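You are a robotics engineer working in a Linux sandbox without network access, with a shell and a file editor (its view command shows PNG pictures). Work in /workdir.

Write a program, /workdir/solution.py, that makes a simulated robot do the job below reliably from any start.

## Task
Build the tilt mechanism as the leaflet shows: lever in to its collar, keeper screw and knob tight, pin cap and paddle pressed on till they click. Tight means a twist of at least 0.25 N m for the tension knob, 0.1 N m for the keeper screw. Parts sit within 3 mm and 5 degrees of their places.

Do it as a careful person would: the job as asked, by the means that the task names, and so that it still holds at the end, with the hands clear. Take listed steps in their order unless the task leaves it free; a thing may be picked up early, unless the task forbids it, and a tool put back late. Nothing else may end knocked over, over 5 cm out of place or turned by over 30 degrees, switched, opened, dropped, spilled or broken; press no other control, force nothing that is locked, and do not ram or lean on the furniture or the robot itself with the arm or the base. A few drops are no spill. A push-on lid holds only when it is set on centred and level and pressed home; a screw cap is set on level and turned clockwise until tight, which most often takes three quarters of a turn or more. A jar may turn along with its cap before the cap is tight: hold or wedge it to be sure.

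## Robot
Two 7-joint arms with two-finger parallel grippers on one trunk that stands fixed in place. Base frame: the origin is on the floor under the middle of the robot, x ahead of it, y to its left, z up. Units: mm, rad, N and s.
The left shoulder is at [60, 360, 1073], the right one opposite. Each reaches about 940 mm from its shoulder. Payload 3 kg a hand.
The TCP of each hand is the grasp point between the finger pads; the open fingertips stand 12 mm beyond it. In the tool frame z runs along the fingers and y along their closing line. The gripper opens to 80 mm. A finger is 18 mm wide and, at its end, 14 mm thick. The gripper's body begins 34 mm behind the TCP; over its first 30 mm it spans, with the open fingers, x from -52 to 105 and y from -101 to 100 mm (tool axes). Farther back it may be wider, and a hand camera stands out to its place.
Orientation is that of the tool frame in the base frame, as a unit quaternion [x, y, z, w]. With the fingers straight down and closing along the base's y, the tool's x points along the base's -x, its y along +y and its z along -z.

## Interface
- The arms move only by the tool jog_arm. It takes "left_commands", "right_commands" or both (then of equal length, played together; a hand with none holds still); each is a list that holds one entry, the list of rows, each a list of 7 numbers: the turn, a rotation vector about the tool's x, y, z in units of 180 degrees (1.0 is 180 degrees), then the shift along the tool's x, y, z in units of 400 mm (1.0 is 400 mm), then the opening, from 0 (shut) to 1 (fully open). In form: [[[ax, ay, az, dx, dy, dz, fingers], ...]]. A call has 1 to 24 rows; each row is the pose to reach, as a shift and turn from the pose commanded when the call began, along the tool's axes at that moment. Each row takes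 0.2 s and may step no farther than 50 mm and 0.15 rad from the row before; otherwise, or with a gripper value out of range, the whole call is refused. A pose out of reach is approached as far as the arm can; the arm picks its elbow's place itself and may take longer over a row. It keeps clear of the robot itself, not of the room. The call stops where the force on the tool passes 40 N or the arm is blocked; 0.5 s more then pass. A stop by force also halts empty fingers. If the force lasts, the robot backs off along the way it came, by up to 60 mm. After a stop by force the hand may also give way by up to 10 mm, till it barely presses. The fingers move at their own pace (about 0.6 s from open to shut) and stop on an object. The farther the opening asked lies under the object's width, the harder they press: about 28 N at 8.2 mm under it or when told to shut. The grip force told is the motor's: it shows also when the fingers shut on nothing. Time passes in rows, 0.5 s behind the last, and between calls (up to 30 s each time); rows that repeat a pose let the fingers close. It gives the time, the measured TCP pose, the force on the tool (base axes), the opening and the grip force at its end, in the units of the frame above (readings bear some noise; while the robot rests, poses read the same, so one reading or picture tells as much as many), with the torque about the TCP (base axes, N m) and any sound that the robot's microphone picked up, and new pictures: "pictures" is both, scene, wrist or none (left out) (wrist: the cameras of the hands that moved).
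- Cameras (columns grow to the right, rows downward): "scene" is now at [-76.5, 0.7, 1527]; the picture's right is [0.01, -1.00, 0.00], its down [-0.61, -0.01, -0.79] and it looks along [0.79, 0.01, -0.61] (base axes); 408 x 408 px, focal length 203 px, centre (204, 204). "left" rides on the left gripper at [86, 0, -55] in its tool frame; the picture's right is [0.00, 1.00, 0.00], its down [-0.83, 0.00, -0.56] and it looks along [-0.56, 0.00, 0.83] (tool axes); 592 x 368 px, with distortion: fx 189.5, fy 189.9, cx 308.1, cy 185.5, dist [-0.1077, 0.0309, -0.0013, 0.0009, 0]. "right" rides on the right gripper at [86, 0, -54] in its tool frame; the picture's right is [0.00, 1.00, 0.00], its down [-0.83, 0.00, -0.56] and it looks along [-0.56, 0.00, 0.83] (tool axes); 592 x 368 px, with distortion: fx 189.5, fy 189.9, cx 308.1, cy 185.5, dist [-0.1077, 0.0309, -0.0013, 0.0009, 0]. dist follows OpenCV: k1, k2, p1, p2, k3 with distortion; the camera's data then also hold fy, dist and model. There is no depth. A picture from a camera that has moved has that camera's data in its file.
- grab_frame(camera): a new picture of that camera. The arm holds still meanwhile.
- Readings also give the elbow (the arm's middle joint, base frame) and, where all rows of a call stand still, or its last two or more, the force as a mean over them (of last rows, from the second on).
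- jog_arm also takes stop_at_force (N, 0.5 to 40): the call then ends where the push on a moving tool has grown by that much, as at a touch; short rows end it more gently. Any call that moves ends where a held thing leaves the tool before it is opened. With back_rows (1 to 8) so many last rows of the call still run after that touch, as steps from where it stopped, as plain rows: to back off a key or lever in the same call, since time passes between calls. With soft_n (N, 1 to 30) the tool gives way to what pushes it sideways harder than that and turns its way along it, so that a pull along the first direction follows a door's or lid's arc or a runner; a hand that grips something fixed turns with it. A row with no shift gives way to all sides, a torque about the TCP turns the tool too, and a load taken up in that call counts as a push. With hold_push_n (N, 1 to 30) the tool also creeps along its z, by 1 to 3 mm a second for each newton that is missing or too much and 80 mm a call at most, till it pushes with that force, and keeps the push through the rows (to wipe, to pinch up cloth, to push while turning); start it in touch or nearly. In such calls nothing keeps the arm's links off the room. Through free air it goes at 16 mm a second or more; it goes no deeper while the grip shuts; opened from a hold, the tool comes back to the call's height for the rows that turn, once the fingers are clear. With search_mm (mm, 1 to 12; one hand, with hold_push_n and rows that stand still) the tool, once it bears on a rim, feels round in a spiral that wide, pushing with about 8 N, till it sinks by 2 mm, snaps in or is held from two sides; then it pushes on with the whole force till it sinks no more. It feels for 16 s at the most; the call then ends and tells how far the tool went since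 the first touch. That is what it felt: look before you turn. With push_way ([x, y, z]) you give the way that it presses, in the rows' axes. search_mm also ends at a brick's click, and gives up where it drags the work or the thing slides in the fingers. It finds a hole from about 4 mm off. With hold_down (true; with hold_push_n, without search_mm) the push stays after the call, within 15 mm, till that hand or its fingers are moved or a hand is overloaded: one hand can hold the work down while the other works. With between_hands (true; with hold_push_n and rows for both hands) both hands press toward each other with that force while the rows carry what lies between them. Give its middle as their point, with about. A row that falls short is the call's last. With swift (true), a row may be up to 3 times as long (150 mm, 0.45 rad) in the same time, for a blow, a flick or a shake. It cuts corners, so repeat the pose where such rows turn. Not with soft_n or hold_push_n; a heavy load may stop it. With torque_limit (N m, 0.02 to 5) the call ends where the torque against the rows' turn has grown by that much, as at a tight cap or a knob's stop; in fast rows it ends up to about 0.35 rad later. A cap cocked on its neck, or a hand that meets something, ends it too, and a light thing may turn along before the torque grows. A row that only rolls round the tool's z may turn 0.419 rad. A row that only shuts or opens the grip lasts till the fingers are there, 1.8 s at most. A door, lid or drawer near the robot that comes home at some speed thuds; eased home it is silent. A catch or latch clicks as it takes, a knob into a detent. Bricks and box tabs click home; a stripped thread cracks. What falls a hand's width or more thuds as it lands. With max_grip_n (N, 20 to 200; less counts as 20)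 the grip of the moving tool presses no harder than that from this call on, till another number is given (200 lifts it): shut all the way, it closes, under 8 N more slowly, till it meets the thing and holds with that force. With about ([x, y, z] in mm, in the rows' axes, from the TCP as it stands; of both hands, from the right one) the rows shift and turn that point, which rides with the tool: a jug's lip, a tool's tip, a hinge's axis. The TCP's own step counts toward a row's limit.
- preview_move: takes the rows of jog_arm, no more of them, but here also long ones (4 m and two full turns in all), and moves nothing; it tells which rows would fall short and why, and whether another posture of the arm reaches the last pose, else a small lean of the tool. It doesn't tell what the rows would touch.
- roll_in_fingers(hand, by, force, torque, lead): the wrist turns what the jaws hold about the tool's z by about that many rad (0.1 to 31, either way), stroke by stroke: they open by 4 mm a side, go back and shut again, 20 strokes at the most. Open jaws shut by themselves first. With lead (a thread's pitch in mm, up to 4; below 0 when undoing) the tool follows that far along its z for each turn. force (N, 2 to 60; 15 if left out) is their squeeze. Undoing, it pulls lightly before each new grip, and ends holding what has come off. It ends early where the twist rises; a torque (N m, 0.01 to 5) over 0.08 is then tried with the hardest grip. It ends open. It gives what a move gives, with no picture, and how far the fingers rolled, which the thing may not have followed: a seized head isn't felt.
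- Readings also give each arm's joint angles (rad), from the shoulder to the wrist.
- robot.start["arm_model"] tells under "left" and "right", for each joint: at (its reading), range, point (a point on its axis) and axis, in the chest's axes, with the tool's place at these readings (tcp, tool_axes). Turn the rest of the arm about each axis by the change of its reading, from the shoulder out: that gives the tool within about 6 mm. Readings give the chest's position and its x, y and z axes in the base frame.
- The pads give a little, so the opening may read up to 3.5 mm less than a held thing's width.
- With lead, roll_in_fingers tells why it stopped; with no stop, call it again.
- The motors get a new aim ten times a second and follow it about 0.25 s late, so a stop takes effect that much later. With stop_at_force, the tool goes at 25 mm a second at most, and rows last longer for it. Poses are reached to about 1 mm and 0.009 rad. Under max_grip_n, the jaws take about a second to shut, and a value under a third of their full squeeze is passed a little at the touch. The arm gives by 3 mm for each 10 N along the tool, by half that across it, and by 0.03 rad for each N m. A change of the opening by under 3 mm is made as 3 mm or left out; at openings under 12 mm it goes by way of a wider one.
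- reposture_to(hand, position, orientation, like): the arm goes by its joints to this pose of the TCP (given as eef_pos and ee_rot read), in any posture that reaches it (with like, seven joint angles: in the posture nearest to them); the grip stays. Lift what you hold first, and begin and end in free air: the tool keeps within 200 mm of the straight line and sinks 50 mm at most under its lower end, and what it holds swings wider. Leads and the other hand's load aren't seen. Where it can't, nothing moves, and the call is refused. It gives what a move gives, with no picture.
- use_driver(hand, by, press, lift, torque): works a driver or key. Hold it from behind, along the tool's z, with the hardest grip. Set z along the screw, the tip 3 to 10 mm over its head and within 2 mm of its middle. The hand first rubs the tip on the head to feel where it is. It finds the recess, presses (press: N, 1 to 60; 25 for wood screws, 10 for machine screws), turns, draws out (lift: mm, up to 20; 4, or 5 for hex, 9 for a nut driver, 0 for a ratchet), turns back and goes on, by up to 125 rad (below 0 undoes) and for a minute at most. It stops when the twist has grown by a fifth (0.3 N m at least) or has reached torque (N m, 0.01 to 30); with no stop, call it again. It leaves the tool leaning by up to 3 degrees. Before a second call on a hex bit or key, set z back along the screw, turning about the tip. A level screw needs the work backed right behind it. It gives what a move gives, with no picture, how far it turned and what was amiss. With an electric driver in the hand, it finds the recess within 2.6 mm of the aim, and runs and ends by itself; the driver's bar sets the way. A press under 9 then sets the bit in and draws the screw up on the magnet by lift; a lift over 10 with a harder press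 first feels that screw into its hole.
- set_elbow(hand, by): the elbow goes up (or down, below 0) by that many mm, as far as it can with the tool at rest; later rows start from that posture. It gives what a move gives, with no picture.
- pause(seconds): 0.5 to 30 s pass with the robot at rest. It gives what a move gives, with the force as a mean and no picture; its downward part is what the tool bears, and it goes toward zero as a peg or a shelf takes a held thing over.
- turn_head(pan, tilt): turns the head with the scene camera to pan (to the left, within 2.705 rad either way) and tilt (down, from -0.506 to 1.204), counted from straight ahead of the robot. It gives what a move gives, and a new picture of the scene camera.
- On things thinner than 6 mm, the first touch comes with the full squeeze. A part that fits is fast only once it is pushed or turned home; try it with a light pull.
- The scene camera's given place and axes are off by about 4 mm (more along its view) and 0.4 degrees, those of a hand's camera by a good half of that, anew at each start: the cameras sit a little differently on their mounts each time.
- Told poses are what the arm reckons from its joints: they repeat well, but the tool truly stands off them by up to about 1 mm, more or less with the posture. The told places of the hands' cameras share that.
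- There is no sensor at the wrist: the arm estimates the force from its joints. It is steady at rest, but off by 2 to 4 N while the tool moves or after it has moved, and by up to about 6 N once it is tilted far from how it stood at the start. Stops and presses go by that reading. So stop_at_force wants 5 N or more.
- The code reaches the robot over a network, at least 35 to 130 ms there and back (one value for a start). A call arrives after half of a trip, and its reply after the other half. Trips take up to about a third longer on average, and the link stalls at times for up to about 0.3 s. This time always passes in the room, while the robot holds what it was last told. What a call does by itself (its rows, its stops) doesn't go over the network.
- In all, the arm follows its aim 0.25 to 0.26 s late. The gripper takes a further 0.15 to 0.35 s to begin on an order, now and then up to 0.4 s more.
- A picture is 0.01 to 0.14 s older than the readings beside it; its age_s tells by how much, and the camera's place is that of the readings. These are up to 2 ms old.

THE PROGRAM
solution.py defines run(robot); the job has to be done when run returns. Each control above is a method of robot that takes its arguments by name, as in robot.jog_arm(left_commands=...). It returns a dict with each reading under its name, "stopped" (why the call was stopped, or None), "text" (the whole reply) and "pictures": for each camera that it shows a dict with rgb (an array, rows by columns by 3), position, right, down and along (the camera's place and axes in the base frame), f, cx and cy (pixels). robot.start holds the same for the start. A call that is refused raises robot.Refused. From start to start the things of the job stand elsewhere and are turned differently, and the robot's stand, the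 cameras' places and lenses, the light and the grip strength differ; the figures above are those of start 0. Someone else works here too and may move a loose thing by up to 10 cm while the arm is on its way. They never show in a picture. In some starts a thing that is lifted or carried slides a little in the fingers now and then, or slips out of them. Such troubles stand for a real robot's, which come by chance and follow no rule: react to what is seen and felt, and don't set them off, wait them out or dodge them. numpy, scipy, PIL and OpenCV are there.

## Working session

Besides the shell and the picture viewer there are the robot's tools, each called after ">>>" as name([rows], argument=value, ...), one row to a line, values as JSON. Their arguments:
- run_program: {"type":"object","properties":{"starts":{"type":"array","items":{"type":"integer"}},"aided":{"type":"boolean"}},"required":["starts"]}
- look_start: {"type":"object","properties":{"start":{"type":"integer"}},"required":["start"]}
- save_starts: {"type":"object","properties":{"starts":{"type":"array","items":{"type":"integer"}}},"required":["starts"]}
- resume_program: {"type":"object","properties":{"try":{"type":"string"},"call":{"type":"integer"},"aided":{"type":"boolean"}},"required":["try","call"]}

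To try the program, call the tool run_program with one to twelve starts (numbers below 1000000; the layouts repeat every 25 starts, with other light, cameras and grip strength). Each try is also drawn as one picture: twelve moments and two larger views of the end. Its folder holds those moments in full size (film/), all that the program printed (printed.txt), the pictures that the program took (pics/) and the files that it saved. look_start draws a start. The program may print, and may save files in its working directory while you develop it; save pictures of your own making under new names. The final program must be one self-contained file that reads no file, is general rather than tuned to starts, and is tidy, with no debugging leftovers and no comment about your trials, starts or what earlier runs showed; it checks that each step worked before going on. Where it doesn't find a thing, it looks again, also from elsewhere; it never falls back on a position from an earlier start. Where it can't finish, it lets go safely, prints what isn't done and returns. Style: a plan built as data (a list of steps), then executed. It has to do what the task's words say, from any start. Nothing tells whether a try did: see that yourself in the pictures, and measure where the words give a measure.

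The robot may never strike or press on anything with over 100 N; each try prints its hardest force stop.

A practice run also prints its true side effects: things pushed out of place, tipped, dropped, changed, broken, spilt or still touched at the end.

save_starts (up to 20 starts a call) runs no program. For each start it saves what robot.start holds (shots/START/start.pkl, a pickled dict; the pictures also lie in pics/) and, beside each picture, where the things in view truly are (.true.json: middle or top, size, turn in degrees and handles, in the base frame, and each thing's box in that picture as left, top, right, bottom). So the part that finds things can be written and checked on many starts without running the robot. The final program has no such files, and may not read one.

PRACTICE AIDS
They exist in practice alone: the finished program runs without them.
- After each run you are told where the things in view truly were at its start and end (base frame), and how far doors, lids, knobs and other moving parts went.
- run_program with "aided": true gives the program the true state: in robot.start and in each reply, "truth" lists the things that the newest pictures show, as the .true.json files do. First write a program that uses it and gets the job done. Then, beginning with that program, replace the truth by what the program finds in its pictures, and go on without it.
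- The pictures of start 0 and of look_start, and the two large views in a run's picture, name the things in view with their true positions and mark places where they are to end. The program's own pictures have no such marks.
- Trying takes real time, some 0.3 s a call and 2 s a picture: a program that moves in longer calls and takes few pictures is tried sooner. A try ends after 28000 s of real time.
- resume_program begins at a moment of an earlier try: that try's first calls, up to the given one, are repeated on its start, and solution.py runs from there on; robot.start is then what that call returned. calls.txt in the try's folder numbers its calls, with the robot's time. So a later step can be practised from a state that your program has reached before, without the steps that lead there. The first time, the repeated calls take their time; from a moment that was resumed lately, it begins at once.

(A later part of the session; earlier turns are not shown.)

```bash
cd /workdir; cat src/h_steps.py
```

```text
# ---------------------------------------------------------------- the steps

KNOB_LEAD = 1.5
SLID_OUT = 182.5  # the screwdriver's tip should be no farther from the left hand's grasp point
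STROKE_LEAD = 0.75  # how far the keeper screw sinks in one stroke
DRIVEN = (-3.8, 0.5)  # between these heights over the driven screw's top the screwdriver's tip is in its recess
PRESSES = (8, 14, 20, 25, 29, 33, 36, 42, 50)
NUDGES = [np.zeros(3)] * 2 + [apply(turn(Z, degrees), (size, 0, 0)) for size, degrees in
                              ((1, 0), (1, 180), (1, 90), (1, 270), (2, 45), (2, 225), (2, 135), (2, 315), (2.5, 180), (2.5, 0))]
# The screwdriver's pose as it passes from hand to hand, and the left hand's grips from behind.
# The two hands close crosswise, so that each one's pads true up what the other's leave free.
MEETING = frame((0, 4, 3), (680, -130, 920))
FROM_BEHIND, FROM_ASIDE = grips(180, 29.2, (0,), (90, 270)), PARTS[DRIVER].grips[:2]
# Where the left hand holds against the push of the right one.
BACKINGS = {"cap": SEATS["pin"] @ shift(0, 0, 91.5), "paddle": frame(Y, (LEVER_HOLE[0], 33, 36))}


def clear_ground(bench, poses):
    """Moves aside what stands where the plate is to come."""
    for name in movable(bench):
        if min(gap(SHAPES["plate"], pose, apply(bench.pose(name), SHAPES[name].cloud)) for pose in poses) < 9:
            set_aside(bench, name)


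def hold_board(bench, hand):
    """Presses the board down with the shut fingers; the push lasts till the hand is moved."""
    spots = apply(bench.board, list(itertools.product((-150, -110, -70, -30), hand.side * np.arange(260, 440, 35), [17])))
    ways = [[shift(spot + up * Z) @ turn(Z, roll) @ DOWN for up in (0, 70)] for spot in spots for roll in (0, 45, -45, 90, -90)]
    best, _ = bench.rate(hand, ways, 0, bench.cloud(hand), tight=6)
    if best is None:
        raise Trouble("there is no room to hold the board")
    bench.travel(hand, ways[best][1], 0)
    hand.feel(shift(0, 0, -8) @ ways[best][0], step=3)
    hand.rows([hand.aim] * 6, hold_push_n=20, hold_down=True)


def draw_plate(bench):
    """Hooks the shut fingers behind the nearer cheek and draws the plate toward the robot."""
    plate = bench.poses["plate"]
    toward = -np.sign(plate[0, 1]) * plate[:3, 1]
    pull = toward * np.clip(plate[0, 3] - 790, 30, 90)
    clear_ground(bench, [shift(share * pull) @ plate for share in (0.5, 1)])
    hooks = [shift(10 * toward) @ plate @ shift(-5, 0, 52) @ turn(Z, 90 * np.sign(plate[0, 1])) @ turn(Y, pitch) @ DOWN
             for pitch in (-15, -22, -29)]
    rated = [(*bench.rate(hand, [[hook, shift(0, 0, 40) @ hook] for hook in hooks], 0, bench.points()), hand) for hand in bench.hands]
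    best, _, hand = min(rated, key=lambda r: r[1])
    if best is None:
        raise Trouble("the plate is out of reach")
    bench.park(hand)
    hold_board(bench, hand.other)
    bench.travel(hand, shift(0, 0, 40) @ hooks[best], 0)
    if not hand.feel(hooks[best], step=4):
        hand.feel(shift(pull + 10 * toward + 14 * Z) @ hooks[best], force=36, step=5)
    hand.feel(shift(-6 * toward) @ hand.aim, shift(0, 0, 40) @ hand.aim, force=15, step=5)
    hand.other.line(shift(0, 0, 30) @ hand.other.aim, step=6)


def bring_plate(bench):
    work = bench.board @ WORK
    clear_ground(bench, [work])
    if "plate" not in bench.poses:
        locate(bench, "plate")
    if apart(bench.poses["plate"], work) > 6:
        if not direct_move(bench, "plate", on_floor(work), bench.hands, movable(bench)):
            draw_plate(bench)
            withdraw(bench)
            survey(bench)  # the board may have slid along
        hand = fetch(bench, "plate", on_floor(work)).hand
        set_down(bench, hand, on_floor(work))
    sight_plate(bench, bench.left)
    if apart(bench.poses["plate"], work) > 10:
        raise Trouble("the plate is not at the place for the work")


def bring(bench, name):
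    """Fetches a part and holds it before its seat; returns the turn that it has there."""
    hand = bench.hand_for(name)
    if bench.watcher is not hand:
        sight_plate(bench, hand)
    fetch(bench, name, in_seat(bench, name))
    return approach(bench, hand, in_seat(bench, name))


def take_aim(bench, hand):
    """Measures the load and, where enough of it shows, the plate in one picture."""
    shot = hand.look()
    shot.blockers.append((hand.other.shape(), hand.other.pose))
    if hand.held != DRIVER:
        check_load(bench, hand, shot)
    found = fit_plate(bench, bench.poses["plate"], [shot], 1.5, (4, 3, 2, 1.5))
    if found.support > 0.3 and found.count > 100:
        bench.poses["plate"] = found.pose


def insert(bench, hand, spin):
    """Slides the load into its seat by feel; where it bears on something, tries a little to the sides."""
    name, part = hand.held, PARTS[hand.held]
    take_aim(bench, hand)
    seat, way = bench.seat(name), np.array(part.way, float)
    at = lambda point: seat @ shift(point) @ spin @ hand.grip.pose
    hand.feel(at(way[0]))
    depth = way[0, 2]
    for count, nudge in enumerate(NUDGES):
        ahead = [(*way[np.abs(way[:, 2] - depth).argmin(), :2], depth), *way[way[:, 2] < depth], way[-1] - 3 * Z]
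        hand.feel(*(at(point + nudge * part.stray) for point in ahead), force=part.push if count else 6, step=part.pace)
        if not hand.bears(hand.grip):
            raise Trouble(f"the {name} has left the fingers")
        depth = (inv(seat) @ bench.pose(name))[2, 3]
        if depth - way[-1, 2] <= part.home:
            bench.mounted[name] = inv(bench.poses["plate"]) @ seat @ shift(way[-1])
            return
        hand.line(shift(4 * seat[:3, 2]) @ hand.aim, step=4)
        depth += 4
    hand.feel(shift((way[0, 2] - depth) * seat[:3, 2]) @ hand.aim, force=20, step=4)
    raise Trouble(f"the {name} does not go in")


def mount(bench, name):
    hand = bench.hand_for(name)
    if name not in bench.mounted:
        insert(bench, hand, bring(bench, name))
        let_go(hand)
    check_seat(bench, hand, name)


def set_screw(bench, name):
    mount(bench, name)
    check_seat(bench, bench.right, "keeper")


def touch(bench, hand, spot):
    """Sets the shut fingertips against a spot whose z points out of it; returns the force read before the touch."""
    pitches = [(pitch, spin) for pitch in (-28, -40, -55, 40, 55) for spin in range(0, 360, 15)]
    tips = [turn(Z, spin) @ turn(Y, pitch) @ DOWN @ shift(9.2 * np.sign(pitch), 0, -12.4) for pitch, spin in pitches]
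    ways = [[spot @ shift(0, 0, out) @ tip for out in (4, 10, 20)] for tip in tips]
    best, _ = bench.rate(hand, ways, 0, bench.cloud(hand), [abs(pitch) / 15 for pitch, _ in pitches], 0)
    if best is None:
        raise Trouble(f"the {hand.name} hand has no room to press")
    bench.travel(hand, ways[best][-1], 0)
    hand.feel(ways[best][0], step=4)
    idle = hand.force
    if not hand.feel(spot @ shift(0, 0, -8) @ tips[best], force=5, step=1):
        raise Trouble(f"the {hand.name} hand felt nothing to press on")
    return idle


def clicked(bench):
    return any("snap" in sound or "click" in sound for hand in bench.hands for sound in hand.sounds)


def squeeze(bench, idles):
    """Presses with both hands across the plate, equally hard and harder step by step, till it clicks; then eases off."""
    left, right = bench.hands
    ways = [-hand.side * bench.poses["plate"][:3, 1] for hand in bench.hands]
    forces, out = (PRESSES[:5], 0) if right.held else (PRESSES, 12)
    for force in forces:
        goals = [shift(way * np.clip((force + (hand.force - idle) @ way) / 2.4, 0, 6)) @ hand.aim
                 for hand, way, idle in zip(bench.hands, ways, idles)]
        reply = left.rows([blend(left.aim, goals[0], 0.5), goals[0]], partner=[blend(right.aim, goals[1], 0.5), goals[1]])
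        if clicked(bench) or reply["stopped"]:
            break
    eased = [[shift(share * ((hand.pose - hand.aim)[:3, 3] - out * way)) @ hand.aim for share in np.linspace(0, 1, 9)[1:]]
             for hand, way in zip(bench.hands, ways)]
    left.rows(eased[0], partner=eased[1])


def press_on(bench, name):
    """The right hand pushes a part on till it clicks, while the left one holds against it."""
    left, right = bench.hands
    if name == "paddle" and name not in bench.mounted:
        bench.mounted["lever"] = check_seat(bench, right, "lever")
    spin = None if name in bench.mounted else bring(bench, name)
    if spin is not None:
        left.sounds, right.sounds = [], []
    if not clicked(bench):
        idle = touch(bench, left, bench.poses["plate"] @ BACKINGS[name])
        if spin is not None:
            own = right.force
            insert(bench, right, spin)
            if name == "cap" and not clicked(bench):  # let go too early, it may spring off
                squeeze(bench, (idle, own))
            let_go(right)
            if not clicked(bench) and seated(bench, name, [right.look()]) is None:
                left.feel(shift(15 * bench.poses["plate"][:3, 1]) @ left.aim, force=15, step=5)
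                check_seat(bench, right, name)
                idle = touch(bench, left, bench.poses["plate"] @ BACKINGS[name])
        if not clicked(bench):
            squeeze(bench, (idle, touch(bench, right, bench.pose(name) @ shift(0, 0, SHAPES[name].size[2] + 2))))
        left.feel(shift(15 * bench.poses["plate"][:3, 1]) @ left.aim, force=15, step=5)
    check_seat(bench, right, name)
    if not clicked(bench):
        raise Trouble(f"the {name} has not clicked")


def screw_on_knob(bench):
    """Sets the knob on the stud and turns it till it is down and tight."""
    hand = bench.left
    if "knob" in bench.mounted:
        grip, place = PARTS["knob"].grips[0], on_floor(bench.pose("knob"))
        cost, pose = access(bench, hand, "knob", grip, place, bench.cloud(hand, "knob"))
        if cost == np.inf:
            raise Trouble("there is no room to turn the knob")
        bench.travel(hand, shift(0, 0, 50) @ pose @ grip.pose, grip.width + 12)
        hand.feel(pose @ grip.pose, step=4)
    else:
        insert(bench, hand, bring(bench, "knob"))
        grip, hand.held, hand.grip = hand.grip, None, None
    to_go, tight = (bench.mounted["knob"] - SEATS["knob"])[2, 3], False
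    for _ in range(8):
        reply = hand.work("roll_in_fingers", by=20, force=30, torque=0.4, lead=KNOB_LEAD)
        to_go, tight = to_go - reply["fingers rolled"] * KNOB_LEAD / (2 * np.pi), "twist" in (reply["stopped"] or "")
        if reply["stopped"] or to_go < -5:
            break
    if tight and to_go > 3.5:  # it has jammed on the way down
        hand.work("roll_in_fingers", by=-3, force=30, torque=1, lead=-KNOB_LEAD)
    bench.mounted["knob"] = SEATS["knob"] @ shift(0, 0, 0 if tight and to_go < 3.5 else np.clip(to_go, 5, 10))
    hand.asked = 0
    hand.fingers(grip.width + 10)
    hand.feel(shift(0, 0, 45) @ hand.aim, force=12, step=5)
    if not (tight and to_go < 3.5):
        raise Trouble("the knob is not down and tight")
    check_seat(bench, hand, "knob")


def hand_over(bench, giver, choices):
    """Passes the screwdriver to the other hand, which takes it in one of the given grips."""
    taker = giver.other
    bench.park(taker)
    bench.travel(giver, MEETING @ giver.grip.pose)
    shots = [giver.look()]
    check_load(bench, giver, shots[0])
    ways = [[bench.pose(DRIVER) @ grip.pose @ shift(0, 0, -out) for out in (0, 25, 55)] for grip in choices]
    best, _ = bench.rate(taker, ways, 46, bench.cloud(taker), [grip.cost for grip in choices])
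    if best is None:
        raise Trouble("there is no room to pass the screwdriver")
    bench.travel(taker, ways[best][-1], 46)
    shots.append(taker.look())
    shots[1].blockers.append((giver.shape(), giver.pose))
    pose = fit(SHAPES[DRIVER], bench.pose(DRIVER), shots, (1.5, 1.5, 1.5, 1, 1, 1)).pose
    for roll in (0, 7.5, -7.5, 15, -15, 0):  # the opening tells when the pads lie on the flats of the handle
        grip = replace(choices[best], pose=turn(Z, roll) @ choices[best].pose)
        taker.fingers(46)
        if not taker.feel(pose @ grip.pose, force=8, step=5):
            taker.fingers(0)
        if not grip.width + 0.6 < taker.opening < 38:
            break
    if not taker.bears(grip):
        taker.fingers(46)
        taker.feel(ways[best][-1], force=15, step=5)
        raise Trouble(f"the {taker.name} hand did not get hold of the screwdriver")
    taker.held, taker.move, taker.grip = DRIVER, replace(giver.move, grip=grip), grip
    giver.grip = replace(giver.grip, width=38)
    let_go(giver)
    giver.line(giver.aim @ shift(0, 0, -50), step=15)
    bench.park(giver)


def sight_tip(hand):
    """Measures where the screwdriver's tip is: how far out by a touch on the board below, and how far aside by sight."""
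    touched, length = hand.feel(shift(0, 0, -70) @ hand.aim, force=5), hand.pose[2, 3] - BOARD
    hand.line(shift(0, 0, 45) @ hand.aim, step=10)
    tip = find_tip(hand.look(), length) if touched and hand.bears(hand.grip) else None
    if tip is not None:
        hand.grip = replace(hand.grip, pose=shift(-hand.move.grip.pose[:3, 3]) @ hand.move.grip.pose @ swing(tip, Z) @ shift(-tip))
    return tip


def reseat(hand, tip):
    """Stands the screwdriver on its tip and brings the hand over it; with a soft grip, rocks the hand down the handle."""
    hand.line(shift(0, 0, -35) @ hand.aim, step=10)
    hand.feel(shift(0, 0, -25) @ hand.aim, force=5)
    hand.line(hand.aim @ shift(tip[0], tip[1], 2), step=1.5)
    for _ in range(6):
        if tip[2] > SLID_OUT and hand.pose[2, 3] - BOARD > SLID_OUT - 4 and hand.bears(hand.grip):
            hand.rows([hand.aim @ turn(Y, 6 * np.sin(k * np.pi / 4)) for k in range(1, 17)], hold_push_n=20, max_grip_n=20)
    hand.rows([hand.aim] * 3, max_grip_n=200)
    hand.rise(12)


def true_up(bench, hand):
    """Finds the screwdriver's tip over a free spot, and reseats it if it points far aside or has slid out."""
    spots = apply(bench.board, list(itertools.product(range(-70, 1, 10), range(100, 390, 10), [0])))
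    spot = spots[cKDTree(bench.points(DRIVER)[:, :2]).query(spots[:, :2])[0].argmax()]
    bench.park(hand.other)
    approach(bench, hand, Place(shift(spot), np.outer((20, 25), Z), 0))
    tip = sight_tip(hand)
    for _ in range(2):
        if tip is not None and (norm(tip[:2] / (7, 4)) > 1 or tip[2] > SLID_OUT):
            reseat(hand, tip)
            tip = sight_tip(hand)
    return tip is not None and norm(tip[:2]) < 12 and tip[2] < SLID_OUT + 6


def lay_driver(bench, hand):
    """For a screwdriver that has slid down in the left hand: stands its tip on the board, leans it over and lets go."""
    spot = apply(bench.board, (-65, 220, 0))
    hand.grip = replace(hand.grip, pose=shift(0, 0, 216 - hand.grip.pose[2, 3]) @ hand.grip.pose, width=45)
    bench.park(hand.other)
    bench.travel(hand, shift(spot + 245 * Z) @ turn(Z, 90) @ DOWN)
    hand.feel(shift(0, 0, -90) @ hand.aim, force=5, step=3)
    hand.feel(*(about(shift(0, 0, 2) @ hand.aim, spot, turn(X, -degrees)) for degrees in range(5, 71, 5)), force=12, step=5)
    bench.poses[DRIVER] = shift(spot + 102 * Y) @ turn(Z, 90) @ resting(DRIVER, *PARTS[DRIVER].rests[0])
    let_go(hand)


def pick_driver(bench):
    """Ends with the screwdriver in the right hand; where that cannot get at it, the left one passes it over."""
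    if fetch(bench, DRIVER, on_floor(MEETING)).hand is bench.left:
        hand_over(bench, bench.left, FROM_ASIDE)


def take_driver(bench):
    """Ends with the screwdriver held from behind by the left hand."""
    if bench.left.held != DRIVER:
        pick_driver(bench)
        lay = bench.right.move.source
        flats = inv(lay) @ frame(lay[:3, 2], lay[:3, 3])
        hand_over(bench, bench.right, [replace(grip, pose=flats @ grip.pose) for grip in FROM_BEHIND])
    if not true_up(bench, bench.left):
        if bench.left.bears(bench.left.grip):
            return_driver(bench)
        raise Trouble("the screwdriver does not sit straight in the left hand")


def screw_top(bench):
    """The top of the keeper screw's head, once it is driven home."""
    return bench.seat("screw") @ shift(0, 0, SHAPES["screw"].size[2])


def stroke(bench, hand, stray):
    """Winds the screwdriver back, sets its tip on the screw, presses, turns it by three quarters and lifts it.

    stray is how far the tip has moved in the tool's frame since it was seen; the turn takes that back.
    Returns the tip's height over the driven screw's top, whether the screw bore a firm twist, and the new stray.
    """
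    back = np.degrees(hand.arm.limits[6, 1] - 0.5 - hand.joints[6])
    shares = np.r_[np.linspace(0, 1, int(abs(back) / 18) + 2)[1:], 1]
    hand.rows([about(hand.aim, bench.pose(DRIVER)[:3, 3], turn(Z, share * back)) for share in shares], swift=True)
    take_aim(bench, hand)
    hand.aim, hand.doubt = hand.pose, np.zeros(2)
    spot, yaw = screw_top(bench)[:3, 3], heading(bench.pose(DRIVER))
    aimed = lambda: hand.aim @ inv(hand.grip.pose)
    turned = lambda: (yaw - heading(aimed()) + 30) % 360 - 30
    at = lambda z, degrees: shift(*spot[:2], z) @ turn(Z, yaw - degrees) @ hand.grip.pose @ shift(stray * (degrees / 270 - 1))
    twist = lambda steps, **limit: hand.rows([at(aimed()[2, 3], turned() + step) for step in steps], hold_push_n=10, **limit)

    hand.feel(at(aimed()[2, 3] - 3, 0), at(spot[2] - 6, 0), force=5, step=1.5)
    twist([0] * 3)
    tight = False
    for _ in range(8):
        if tight or turned() > 260 or not hand.bears(hand.grip):
            break
        if twist(np.arange(4, 272 - turned(), 4)[:23], torque_limit=0.3)["stopped"] or hand.moment[2] > 0.3:
            twist([0, 0, 0, 3, 6, 9, 12, 12, 12])
            tight = hand.moment[2] > 0.4
    if tight:
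        twist([-4, -8])
    height = bench.pose(DRIVER)[2, 3] - spot[2]
    take_aim(bench, hand)
    stray = 0.6 * np.r_[(screw_top(bench) - bench.pose(DRIVER))[:2, 3], 0] @ hand.pose[:3, :3]  # the rest springs back
    hand.rise(12)
    return height, tight, stray


def turn_down(bench, hand, stray):
    """Makes strokes while each one sinks by what the thread allows; returns how many, and whether the screw is tight."""
    before = None
    for count in itertools.count(1):
        height, tight, stray = stroke(bench, hand, stray)
        gain, before = STROKE_LEAD if before is None else before - height, height
        if not hand.bears(hand.grip):
            raise Trouble("the screwdriver has left the fingers")
        if tight or height < DRIVEN[0] or not 0.2 < gain / STROKE_LEAD < 2.2:
            return count, tight and DRIVEN[0] < height < DRIVEN[1]


def drive_screw(bench):
    """Turns the keeper screw in till it is down and tight. Where the strokes stop gaining, the tip is measured anew."""
    misses = 0
    while misses < 6:
        take_driver(bench)
        approach(bench, bench.left, Place(screw_top(bench), np.outer((12, 26), Z), 0))
        strokes, tight = turn_down(bench, bench.left, NUDGES[int(misses)])
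        if tight:
            bench.mounted["screw"], bench.screw_tight = SEATS["screw"], True
            return bench.left.line(shift(0, 0, 25) @ bench.left.aim, step=10)
        misses += 1 if strokes < 3 else 0.2
    raise Trouble("the keeper screw is not down and tight")


def return_driver(bench):
    home = bench.homes.get(DRIVER)
    if home is None:
        return
    if bench.left.held == DRIVER:
        hand_over(bench, bench.left, FROM_ASIDE)
    else:
        pick_driver(bench)
    set_down(bench, bench.right, on_floor(home))
    locate(bench, DRIVER)
    if apart(bench.poses[DRIVER] @ turn(Z, -heading(inv(home) @ bench.poses[DRIVER])), home) > 20:
        raise Trouble("the screwdriver is not back in its place")
    del bench.homes[DRIVER]


def withdraw(bench):
    for hand in bench.hands:
        bench.park(hand)


# ---------------------------------------------------------------- the plan

PLAN = [
    ("find the parts", survey),
    ("bring the plate within reach of both hands", bring_plate),
    ("calibrate the hand cameras on the plate", calibrate_cameras),
    ("set the rubber stop on its peg", mount, "stop"),
    ("lower the housing between the cheeks", mount, "housing"),
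    ("push the pivot pin through", mount, "pin"),
    ("press the pin cap on", press_on, "cap"),
    ("set the spring over the stud", mount, "spring"),
    ("set the sleeve over the spring", mount, "sleeve"),
    ("lay the washer on the spring", mount, "washer"),
    ("screw the tension knob on tight", screw_on_knob),
    ("push the lever in to its collar", mount, "lever"),
    ("set the keeper over the lever", mount, "keeper"),
    ("set the keeper screw in its hole", set_screw, "screw"),
    ("tighten the keeper screw", drive_screw),
    ("put the screwdriver back", return_driver),
    ("press the paddle on", press_on, "paddle"),
    ("stand the gas lift in the socket", mount, "gas lift"),
    ("take the hands away", withdraw),
]
TRIES = 5


def put_down(bench, hand):
    """Sets the load down where it came from, or else on a free spot."""
    name, cloud = hand.held, bench.cloud(hand)
    known = {"plate": [bench.board @ WORK], DRIVER: [bench.homes.get(DRIVER)]}.get(name, []) + [hand.move.source]
    free = (pose for spot in free_spots(bench, name) for pose in free_poses(bench, name, spot, PARTS[name].rests))
    for place in map(on_floor, itertools.chain(known, free)):
        if access(bench, hand, name, hand.move.grip, place, cloud)[0] < np.inf:
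            return set_down(bench, hand, place)
    raise Trouble(f"there is no place to set the {name} down")


def recover(bench):
    """After a trouble: notes what the hands have lost and sets down what they hold, except a screwdriver ready for use."""
    bench.watcher = None
    for hand in bench.hands:
        name = hand.held
        ready = name == DRIVER and hand.move.grip.pose[2, 2] < -0.99
        if hand.drift > 1.7 and name != "plate":
            bench.unwind(hand)
        if name and not hand.pinches():
            toppled = shift(bench.middle(name)) @ resting(name, *LYING)
            bench.poses[name] = grounded(name, toppled if ready else bench.pose(name), BOARD)
            hand.held = hand.grip = None
        elif name and not ready:
            put_down(bench, hand)
        elif name and not hand.bears(hand.grip):
            lay_driver(bench, hand)


def resume(bench, action):
    """Gets ready to try a step again; the keeper and its screw may have been upset as long as they are loose."""
    recover(bench)
    if action not in (drive_screw, return_driver) and bench.left.held:
        return_driver(bench)
    for name in ("keeper", "screw"):
        if name in bench.mounted and not bench.screw_tight:
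            check_seat(bench, bench.right, name)


def attempt(bench, action, *arguments):
    try:
        action(bench, *arguments)
        return True
    except Trouble as trouble:
        print(f"  trouble: {trouble}")
        return False


def give_up(bench, steps):
    for action in (recover, return_driver, withdraw):
        if "board" in bench.poses:
            any(attempt(bench, action) for _ in range(2))
    print("Not done: " + "; ".join(title for title, *_ in steps))


def run(robot):
    bench, index, failures, went_well = Bench(robot), 0, [0] * len(PLAN), True
    while index < len(PLAN):
        title, action, *part = PLAN[index]
        print(title)
        went_well = (went_well or attempt(bench, resume, action)) and attempt(bench, action, *part)
        failures[index] += not went_well
        if failures[index] == TRIES:
            return give_up(bench, PLAN[index:])
        undone = [i for i, (_, _, *part) in enumerate(PLAN[:index]) if part and part[0] not in bench.mounted]
        index = min(undone + [index + went_well])
    print("The tilt mechanism is built.")
```

```bash
cd /workdir; cat src/f_sight.py src/b_parts.py
```

```text
# ---------------------------------------------------------------- looking

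def view(bench, hand, points, distance, earlier=(), *unhidden, steep=False):
    """A picture of the points from a free side on which little hides them, and on which no earlier one was taken."""
    bench.park(hand.other)
    target, points = (points.min(0) + points.max(0)) / 2, points[::len(points) // 40 + 1]
    blockers = [(shape, inv(pose)) for shape, pose in bench.things(*unhidden)]
    tools, costs = [], []
    for azimuth, tilt, farther in itertools.product(range(-120, 121, 20), (0, -11, -22, 12), (1, 1.17, 1.35)):
        tool = turn(Z, azimuth) @ turn(Y, tilt) @ DOWN
        camera = tool @ hand.lens
        eye = target - unit(camera[:3, 2] - 0.45 * steep * camera[:3, 1]) * distance * farther
        hidden = np.any([shape.hides(apply(back, points), apply(back, eye), 0) for shape, back in blockers], 0)
        repeats = sum(ramp(angle(camera[:3, 2], shot.camera[:3, 2]), 35, 15) for shot in earlier)
        tools.append(shift(eye - camera[:3, 3]) @ tool)
        costs.append(8 * hidden.mean() + 5 * repeats + abs(tilt) / 30 + 3 * (farther - 1) + apart(tools[-1], hand.aim) / 200)
    best, _ = bench.rate(hand, [[tool] for tool in tools], 80, bench.cloud(hand), costs, 15)
    if best is None:
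        raise Trouble(f"the {hand.name} hand has no place to look from")
    bench.travel(hand, tools[best], 80)
    return hand.look()


def views(bench, hand, name, pose, count, earlier=()):
    """Pictures of a part from several sides; the loose screw shows best from close above."""
    shots, steep = list(earlier), name == "screw" and name not in bench.mounted
    distance = 105 if steep else 125 + 0.45 * SHAPES[name].size.max()
    for _ in range(count):
        shots.append(view(bench, hand, apply(pose, SHAPES[name].cloud), distance, shots, name, steep=steep))
    return shots


def looker(bench, name, point):
    """The hand to look at a point with: the part's own, unless the point lies well on the other side."""
    hand = bench.hand_for(name)
    return hand if (point[1] - bench.board[1, 3]) * hand.side > -120 else hand.other


def levelled(bench, name, pose):
    """The pose set flat on the board or the table, if it is nearly so."""
    axis, middle = pose[:3, 2], apply(pose, SHAPES[name].middle)
    for slope, _ in PARTS[name].rests:
        level = unit(axis * (1, 1, 0) + 1e-6 * X) * np.cos(np.radians(slope)) + Z * np.sin(np.radians(slope))
        flat = about(pose, middle, swing(axis, level))
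        for height in (BOARD, TABLE):
            if angle(axis, level) < 6 and abs(grounded(name, flat, height) - flat)[2, 3] < 2.5:
                return grounded(name, flat, height)
    return pose


def either_way(name, pose):
    return [pose, pose @ shift(0, 0, SHAPES[name].size[2]) @ turn(X, 180)]


def collar_end(shots, pose):
    """The loose lever's pose, turned round if its shiny collar breaks the dark rod at the other end."""
    def contrast(end):
        tones = np.array([shot.sample(shot.tone, shot.project(apply(end, along(*range(63, 89))) + 5 * Z)) for shot in shots])
        return np.abs(tones[:, 7:-7] - (tones[:, :-14] + tones[:, 14:]) / 2).max(1).sum()

    return max(either_way("lever", pose), key=contrast)


def open_end(bench, shots, pose):
    """The loose cap's pose, turned over if its hole shows at the other end."""
    ends = either_way("cap", pose)
    facing = lambda shot, i: unit(ends[i][:3, 3] - shot.camera[:3, 3]) @ ends[i][:3, 2]
    while True:
        shot, i = max(itertools.product(shots, (0, 1)), key=lambda pair: facing(*pair))
        if facing(shot, i) > 0.45 or len(shots) > 4:
            return ends[i if find_ring(shot, ends[i], 6, 2)[0] > 0.3 else 1 - i]
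        shots = views(bench, shot.hand, "cap", pose, 1, shots)


def confirm(bench, name, pose):
    """Looks closely at where a loose part is thought to be, and notes its pose if it is there."""
    middle = apply(pose, SHAPES[name].middle)
    hand = looker(bench, name, middle)
    shots = views(bench, hand, name, pose, 3 if name == "screw" else 2)
    evidence = Evidence(shots, bench.board, bench.things(name))
    fits = [evidence.examine(name, pose)]
    if fits[0].support < 0.4:
        fits += evidence.search(name, middle, 20 + 0.6 * SHAPES[name].size.max())
    found = max(fits, key=lambda f: f.support)
    if 0.08 < found.support < 0.36 and name not in ("screw", "plate"):
        loose = evidence.loosen(name, found.pose)
        if loose.support > max(found.support, 0.18):  # one more view decides
            shots = views(bench, hand, name, loose.pose, 1, shots)
            evidence = Evidence(shots, bench.board, bench.things(name))
            found = max(evidence.examine(name, found.pose), evidence.loosen(name, loose.pose), key=lambda f: f.support)
    if found.support > 0.21:
        pose = open_end(bench, shots, found.pose) if name == "cap" else found.pose
        bench.poses[name] = levelled(bench, name, collar_end(shots, pose) if name == "lever" else pose)
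        bench.missing.pop(name, None)
        bench.rivals.pop(name, None)
    return name in bench.poses


def locate(bench, name):
    """Makes sure where a loose part lies: looks where it was last seen, then around there, then all over the table."""
    if name in bench.poses:
        bench.missing[name] = bench.poses.pop(name)
    last = bench.missing.get(name)
    if last is not None and any(confirm(bench, name, pose) for pose in [last, *bench.rivals.get(name, ())]):
        return
    start = apply(bench.board, (0, 400 * bench.hand_for(name).side, 0)) if last is None else apply(last, SHAPES[name].middle)
    centres = sorted(apply(bench.board, list(itertools.product((-120, 70), range(-450, 631, 180), [0]))), key=lambda c: norm(c - start))
    patch = np.array(list(itertools.product((-60, 0, 60), (-60, 0, 60), [5])))
    for centre in [start * (1, 1, 0) + BOARD * Z] + centres:
        shots = []
        for _ in range(2):
            shots.append(view(bench, looker(bench, name, centre), centre + patch, 200, shots))
        fits = Evidence(shots, bench.board, bench.things()).search(name, centre, 120 + SHAPES[name].size.max() / 2)
        for found in distinct(name, fits)[:2]:
            if found.support > 0.2 and confirm(bench, name, found.pose):
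                return
    raise Trouble(f"the {name} is not to be found")


def distinct(name, fits):
    """The fits that are not at the place of a better one."""
    middles = [apply(found.pose, SHAPES[name].middle) for found in fits]
    return [found for i, found in enumerate(fits) if all(norm(middles[i] - other) > 20 for other in middles[:i])]


def fit_plate(bench, pose, shots, slack, reaches):
    """Fits the plate, with what is on it, near the pose."""
    blockers = bench.things("plate", *bench.mounted) + [(SHAPES[name], pose @ seat) for name, seat in bench.mounted.items()]
    found = fit(SHAPES["plate"], pose, shots, (slack, slack, 1, 0, 0, slack / 2), reaches, blockers, pose)
    found.pose = grounded("plate", found.pose, BOARD)
    return found


def sight_plate(bench, hand, shots=()):
    """Measures the plate anew; if it is not where it was, looks for it around there."""
    plate = bench.poses["plate"]
    shots = list(shots) or views(bench, hand, "plate", plate, 1)
    found = fit_plate(bench, plate, shots, 2, (4, 3, 2, 1.5))
    if found.support < 0.3:
        shots = views(bench, hand, "plate", plate, 2, shots)
        evidence = Evidence(shots, bench.board, bench.things("plate", *bench.mounted))
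        poses = [plate] + [found.pose for found in evidence.search("plate", plate[:3, 3], 260)]
        found = max((fit_plate(bench, pose, shots, 6, (8, 6, 4, 3, 2, 1.5)) for pose in poses), key=lambda f: f.support)
        if found.support < 0.22:
            raise Trouble("the plate is not to be found")
    bench.poses["plate"], bench.watcher = found.pose, hand


def check_load(bench, hand, shot):
    """Measures how the part lies in the fingers."""
    name = hand.held
    pose, blockers = bench.pose(name), bench.things(name)
    if name == "screw":
        contrast, centre = find_ring(shot, pose @ shift(0, 0, 14.6), 3.6, 5.2)
        pose = pose @ shift(centre * (contrast > 0 and norm(centre) < 2.6 and not hand.grip.rough))
    elif name == DRIVER:
        pose = fit(SHAPES[name], pose, [shot], (1, 0.3, 1.5, 0.3, 0.3, 0.1), (6, 4, 3, 2, 1.5), blockers, hand.pose).pose
    else:  # it may have slid down between the pads; too little of the cap shows to tell
        down = unit(hand.pose[:3, 1] * hand.pose[2, 1] - Z)
        fits = [fit(SHAPES[name], shift(slid * down) @ pose, [shot], (1, 0.1, 0.5, 0.2, 0.4, 0.2), blockers=blockers, axes=hand.pose)
                for slid in ((0,) if name == "cap" else (0, 3, 6, 9))]
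        merits = [max(fits[0].support, 0.19), *(found.support * share for found, share in zip(fits[1:], (0.86, 0.76, 0.68)))]
        pose = fits[np.argmax(merits)].pose
    hand.grip = replace(hand.grip, pose=inv(pose) @ hand.pose)


def seated(bench, name, shots):
    """The pose of a part if the shots show it where it was put on the plate, else None."""
    put = bench.pose(name)
    if name == "screw":  # it shows best by filling the dark hole in the keeper
        hole = bench.poses["plate"] @ shift(*SCREW_HOLE, 59.5)
        return put if max(find_ring(shot, hole, 5.5, 1.8)[0] for shot in shots) < 0.55 else None
    found = fit(SHAPES[name], put, shots, (2, 2, 2, 2, 2, 2), (5, 4, 3, 2, 1.5), bench.things(name))
    off = (apply(inv(put) @ found.pose, SHAPES[name].middle) - SHAPES[name].middle) / (3.5, 3.5, 6 if name == "cap" else 3.5)
    return found.pose if found.support > PARTS[name].plain and norm(off) < 1 and angle(found.pose[:3, 2], put[:3, 2]) < 9 else None


def check_seat(bench, hand, name):
    """Looks whether a part is where it was put on the plate, and returns its pose there; if not, it counts as loose."""
    shots = []
    for count in (1 + (name == "cap"), 1, 1):  # from one side, a cap that has fallen right down looks seated
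        shots = views(bench, hand, name, bench.pose(name), count, shots)
        sight_plate(bench, hand, shots)
        pose = seated(bench, name, shots)
        if pose is not None:
            return inv(bench.poses["plate"]) @ pose
    bench.poses[name] = bench.pose(name)
    del bench.mounted[name]
    raise Trouble(f"the {name} is not in its seat")


def survey(bench):
    """Looks over the table with both hands, and finds the board and the parts."""
    shots = []
    for hand, places in ((bench.left, ((630, 170), (740, 200), (750, 440), (630, 460))),
                         (bench.right, ((630, -70), (740, -100), (750, -340), (630, -360)))):
        hand.fingers(80)
        own = [hand.look()]
        for x, y in places:
            hand.line(shift(x, y, 925) @ turn(Y, 12 * (x > 700)) @ DOWN)
            own.append(hand.look())
        hand.line(parked(hand))
        find_pads(hand, own[:3])
        calibrate(hand, own)
        shots += own
    board = find_board(shots)
    if board.support < 0.15:
        raise Trouble("the parts board is not to be found")
    bench.poses = {"board": board.pose, "surroundings": board.pose}
    ground = apply(board.pose, list(itertools.product(range(-160, 161, 10), range(-430, 431, 10), [0])))
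    for hand in bench.hands:
        colours = [shot.sample(shot.smooth, shot.project(ground[shot.sees(ground)])) for shot in shots if shot.hand is hand]
        hand.wood = np.median(np.vstack(colours), 0)
    for least, name in itertools.product((0.33, 0.15), PARTS):
        if name not in bench.poses:
            found, *others = distinct(name, Evidence(shots, bench.board, bench.things()).search(name, bench.board[:3, 3], 999))
            if found.support > least:
                bench.poses[name] = levelled(bench, name, found.pose)
                bench.rivals[name] = [other.pose for other in others[:3] if other.support > 0.75 * found.support]


def calibrate_cameras(bench):
    for hand in bench.hands[::-1]:
        shots = views(bench, hand, "plate", bench.poses["plate"], 4)
        sight_plate(bench, hand, shots)
        bench.poses["plate"] = grounded("plate", calibrate(hand, shots, bench.poses["plate"]), BOARD)


# ---------------------------------------------------------------- the parts: how they look, lie, are held and go in

@dataclass(eq=False)
class Grip:
    pose: np.ndarray  # the tool in the part's frame
    width: float
    cost: float = 0
    rough: bool = False  # good only for moving the part to a better place
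    doubt: float = 0  # how much narrower than width the part may turn out between the fingers
    play: float = 12  # how much wider the fingers stand as they come down
    squeeze: float = 0  # the opening asked to hold the part
    hand: str = None  # the only hand that may use it


@dataclass
class Part:
    hand: str
    paints: list  # colours, each with the range of z that has it
    rests: list  # how it may lie: the slope of its z and its spin about it; the proper way comes first
    spin: float  # it is the same when turned about its z by this much
    grips: list
    way: list = ()  # the shifts from its seat through which it goes in
    home: float = 3  # how far short of the way's last point it may stop
    plain: float = 0.3  # the least share of its edges that shows when it is in its seat
    cradle: np.ndarray = None  # where the board keeps it
    pace: float = 2  # its step into the seat, in mm a row
    push: float = 9  # the force at which it counts as held up on its way in
    stray: tuple = (1, 1, 0)  # how far it may be off along the seat's axes when it is held up

    @cached_property
    def turns(self):
        return np.array([turn(Z, degrees) for degrees in np.arange(0, 360, self.spin)])


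def grips(z, width, pitches, spins=(0,), at=(0, 0), x=0, back=0, cost=0, **kind):
    """Grips across a part at the height z, the first pitch and spin being the best. Pitch 0 is from its top."""
    return [Grip(shift(*at, z) @ turn(Z, spin) @ turn(Y, pitch) @ DOWN @ shift(x, 0, -back), width,
                 cost + 0.7 * i + 0.1 * j, **kind) for i, pitch in enumerate(pitches) for j, spin in enumerate(spins)]


def any_way(name, closing, width, centres, backs=(9,), xs=(0,)):
    """Rough grips from all round a closing line; of each kind of value the first is the best."""
    hand, cloud = gripper_shape(width + 7), SHAPES[name].cloud
    found = [Grip(shift(centre) @ swing(Y, sign * unit(closing)) @ turn(Y, pitch) @ DOWN @ shift(x, 0, -back), width, AWKWARD + i + j + k, True, 2, 7)
             for (i, centre), (j, back), (k, x) in itertools.product(*map(enumerate, (centres, backs, xs)))
             for sign in (1, -1)[:1 + (PARTS[name].spin == 360)] for pitch in range(0, 360, 15)]
    return [grip for grip in found if hand.distance(apply(inv(grip.pose), cloud)).min() > 1]


def along(*heights):
    return np.outer(heights, Z)


def straight(start, end=0):
    return [(0, 0, start), (0, 0, end)]


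def lowest(name, pose):
    return apply(pose, SHAPES[name].corners)[:, 2].min()


def grounded(name, pose, height):
    return shift(0, 0, height - lowest(name, pose)) @ pose


def resting(name, slope, spin):
    """The pose of a part that lies on a floor at the origin."""
    pose = turn(Y, 90 - slope) @ turn(Z, spin)
    return grounded(name, shift(-apply(pose, SHAPES[name].middle)) @ pose, 0)


DRIVER = "screwdriver"
AWKWARD = 7  # grips of this cost are the last resort
UPRIGHT, LYING, INVERTED, SIDES = (90, 0), (0, 0), (-90, 0), [(0, 90), (0, -90), (0, 180)]
DARK, GREY = [("dark", 0, 999)], [("grey", 0, 999)]
SOFT = {"squeeze": 18.8, "doubt": 2}
TUMBLED = (45, -45, 60, -60, 90, -90, 135, -135)

# In the order in which they are looked for: what is easy to tell comes first.
PARTS = {
    "plate": Part("left", [("dark", 19, 21)], [UPRIGHT], 360,
                  grips(55, 66, (0, -12, 12, -24, 24), (0, 180), at=(-5, 0))),
    "gas lift": Part("right", [("grey", 0, 85), ("dark", 85, 200)], [LYING], 7.5,
                     grips(128, 49, (90, -90)) + grips(137, 49, (90, -90), cost=1.5), straight(36), 8, cradle=frame(-Y, (-78, -140, 28))),
    "housing": Part("left", DARK, [UPRIGHT, *SIDES, INVERTED, (-49, 0), (-38, 180)], 360,
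                    grips(66, 39, (0,), (90, 270, 75, 105, 255, 285), at=(SOCKET, 0))
                    + grips(68, 39, (-15, -28, 15), (90, 270), at=(SOCKET, 0), cost=1)
                    + grips(68, 39, (0, -15, -28), (45, 135, 225, 315, 0, 180), at=(SOCKET, 0), cost=2, rough=True)
                    + grips(69, 39, TUMBLED[:4], (90, 270), at=(SOCKET, 0), cost=4), straight(68), plain=0.17),
    DRIVER: Part("right", [("red", 104, 126), ("dark", 126, 192)], [(4, 0)], 7.5,
                 grips(149, 33, (-107, -100), back=8, hand="right")
                 + grips(180, 33, (60, 50), back=8, hand="left") + grips(180, 33, (-60, -50), (180,), back=8, hand="left")),
    "paddle": Part("right", DARK, [LYING, (0, 90)], 180,
                   grips(12, 15, (90, 75), (0, 5, -5, 7, -7), back=9)
                   + grips(55, 42.6, (90, -90, 75, -75), back=8, cost=2, rough=True), straight(30), 12, 0.2),
    "lever": Part("right", DARK, [(-2, 0)], 7.5, grips(118, 7.6, (90, 75), back=6.5) + grips(118, 7.6, (90, -90), back=9.5, cost=2),
                  straight(86), 2, 0.4, stray=(2.8, 1.6, 0), cradle=frame(-Y, (-139, -80, 14))),
    "pin": Part("left", GREY, [(3, 0)], 15, grips(85, 15.8, (-50, -60, -70), x=-5.7, back=8.7)
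                + grips(50, 7.8, (-90, 90), back=8, cost=2, rough=True), straight(90), 4, 0.35, stray=(2, 1.4, 0), cradle=frame(Y, (-134, 275.3, 14))),
    "washer": Part("left", GREY, [UPRIGHT], 15, grips(11, 34.2, (0,)) + grips(13.4, 34.2, (0,), cost=2), straight(24), 6,
                   cradle=shift(-5, 325, 7)),
    "stop": Part("left", [("red", 0, 99)], [UPRIGHT, LYING], 7.5,
                 grips(15, 22, (0,), **SOFT) + grips(16.3, 22, (-15, -28, 15), cost=1, rough=True, **SOFT)
                 + grips(7, 22, (60, -60, 90), back=7, cost=3, rough=True, **SOFT), straight(50), 8),
    "cap": Part("right", [("orange", 0, 99)], [UPRIGHT, LYING, INVERTED], 15,
                grips(17, 16.8, (-28,)) + grips(16.5, 16.8, (0, -15, 15), cost=1, rough=True)
                + grips(11, 16.8, (-75, -60), back=9, cost=3) + grips(9, 16.8, (60, 90), back=9, cost=4, rough=True)
                + grips(-0.3, 16.8, (152, -152, 160, -160), cost=4, rough=True), straight(22), 6, 0.36),
    "keeper": Part("right", GREY, [UPRIGHT, *SIDES, INVERTED, (56, 0), (-54, 0)], 360,
                   grips(38, 25.3, (-10, -20, -30), (-90,), at=(-13.5, 0)) + grips(38, 25.3, (10, 20), (90,), at=(-13.5, 0), cost=2)
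                   + grips(36, 15.2, (0, -20, 20), (0, 180), at=(-13.5, 0), cost=2, rough=True)
                   + grips(33, 25.3, (-60, 60, -90, 90), (-90, 90), at=(-13.5, 0), back=9, cost=4, rough=True),
                   [(0, 1.5, 26), (0, 1.5, 9), (0, 0, 6), (0, 0, 0)], 2.6, 0.4, pace=1.2),
    "sleeve": Part("left", GREY, [UPRIGHT, LYING], 15,
                   grips(36, 46, (0, -15, -28, 15)) + grips(26, 46, TUMBLED, back=6, cost=3), straight(64), 8),
    "spring": Part("left", GREY, [UPRIGHT, LYING], 15,
                   grips(36, 34, (0, -15, -28, 15)) + grips(28, 34, TUMBLED, back=4, cost=3), straight(64), 2.5),
    "knob": Part("left", DARK, [UPRIGHT, LYING, INVERTED], 15,
                 grips(32, 52.5, (0,), doubt=2) + grips(34, 52.5, (-15, -28, 15), cost=1, rough=True, doubt=2)
                 + grips(28, 52.5, TUMBLED, back=7, cost=3, rough=True, doubt=2), straight(20, 10), 2.5, 0.13),
    "screw": Part("right", [("speck", 0, 99)], [(14, 0), INVERTED], 15,
                  grips(13.4, 9.6, (76,), x=5.5, back=8.3)
                  + [grip for x in (0, 5, -5) for grip in grips(5, 4.7, (155, 180, 205), x=x, back=6.5, cost=2 + abs(x), rough=True)],
                  [(0.5, 0, 17), (0.5, 0, 10), (0, 0, 7.5)], 2, pace=0.8, push=6),
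}

# For parts that have fallen awkwardly: the closing line, the width, and where the pads may lie.
ASIDE = (0, 5, -5)
for part_name, *pinch in [
        ("gas lift", Y, 49, along(124, 108, 140), (2, 8)),
        ("housing", Y, 57.6, [(-30, 0, 30), (-30, 0, 14), (-30, 0, 42), (-55, 0, 30), (-6, 0, 30)], (2, 10)),
        ("housing", X, 39, [(SOCKET, 0, 68)], (4, 9)),
        ("housing", Z, 50.7, [(-4, 0, 25.3), (-4, 18, 25.3), (-4, -18, 25.3)], (4,)),
        (DRIVER, Y, 33, along(149, 175, 125), (8, 3)),
        ("paddle", Y, 15, along(12)),
        ("paddle", Y, 42.6, along(55)),
        ("paddle", X, 15.4, along(55, 68, 12), (2, 10)),
        ("lever", Y, 7.6, along(118, 95, 145, 60, 170, 35), (9.5,), ASIDE),
        ("pin", Y, 7.8, along(60, 40, 20), (9.5,), ASIDE),
        ("pin", Y, 15.8, along(85), (9,), ASIDE),
        ("stop", Y, 22, along(7, 11), (9,), ASIDE),
        ("cap", Y, 16.8, along(9, 13, 4), (9,), ASIDE),
        ("keeper", Y, 15.2, [(-13.5, 0, 30)], (4, 10), ASIDE),
        ("keeper", X, 25.3, [(-13.5, 0, 33)], (9,), ASIDE),
        ("sleeve", Y, 46, along(26, 10), (4, 9)),
        ("spring", Y, 34, along(28, 11), (4, 9)),
        ("knob", Y, 52.5, along(28, 14), (4, 9)),
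        ("screw", Y, 9.6, along(13.4), (9.6,), ASIDE)]:
    PARTS[part_name].grips += any_way(part_name, *pinch)
```

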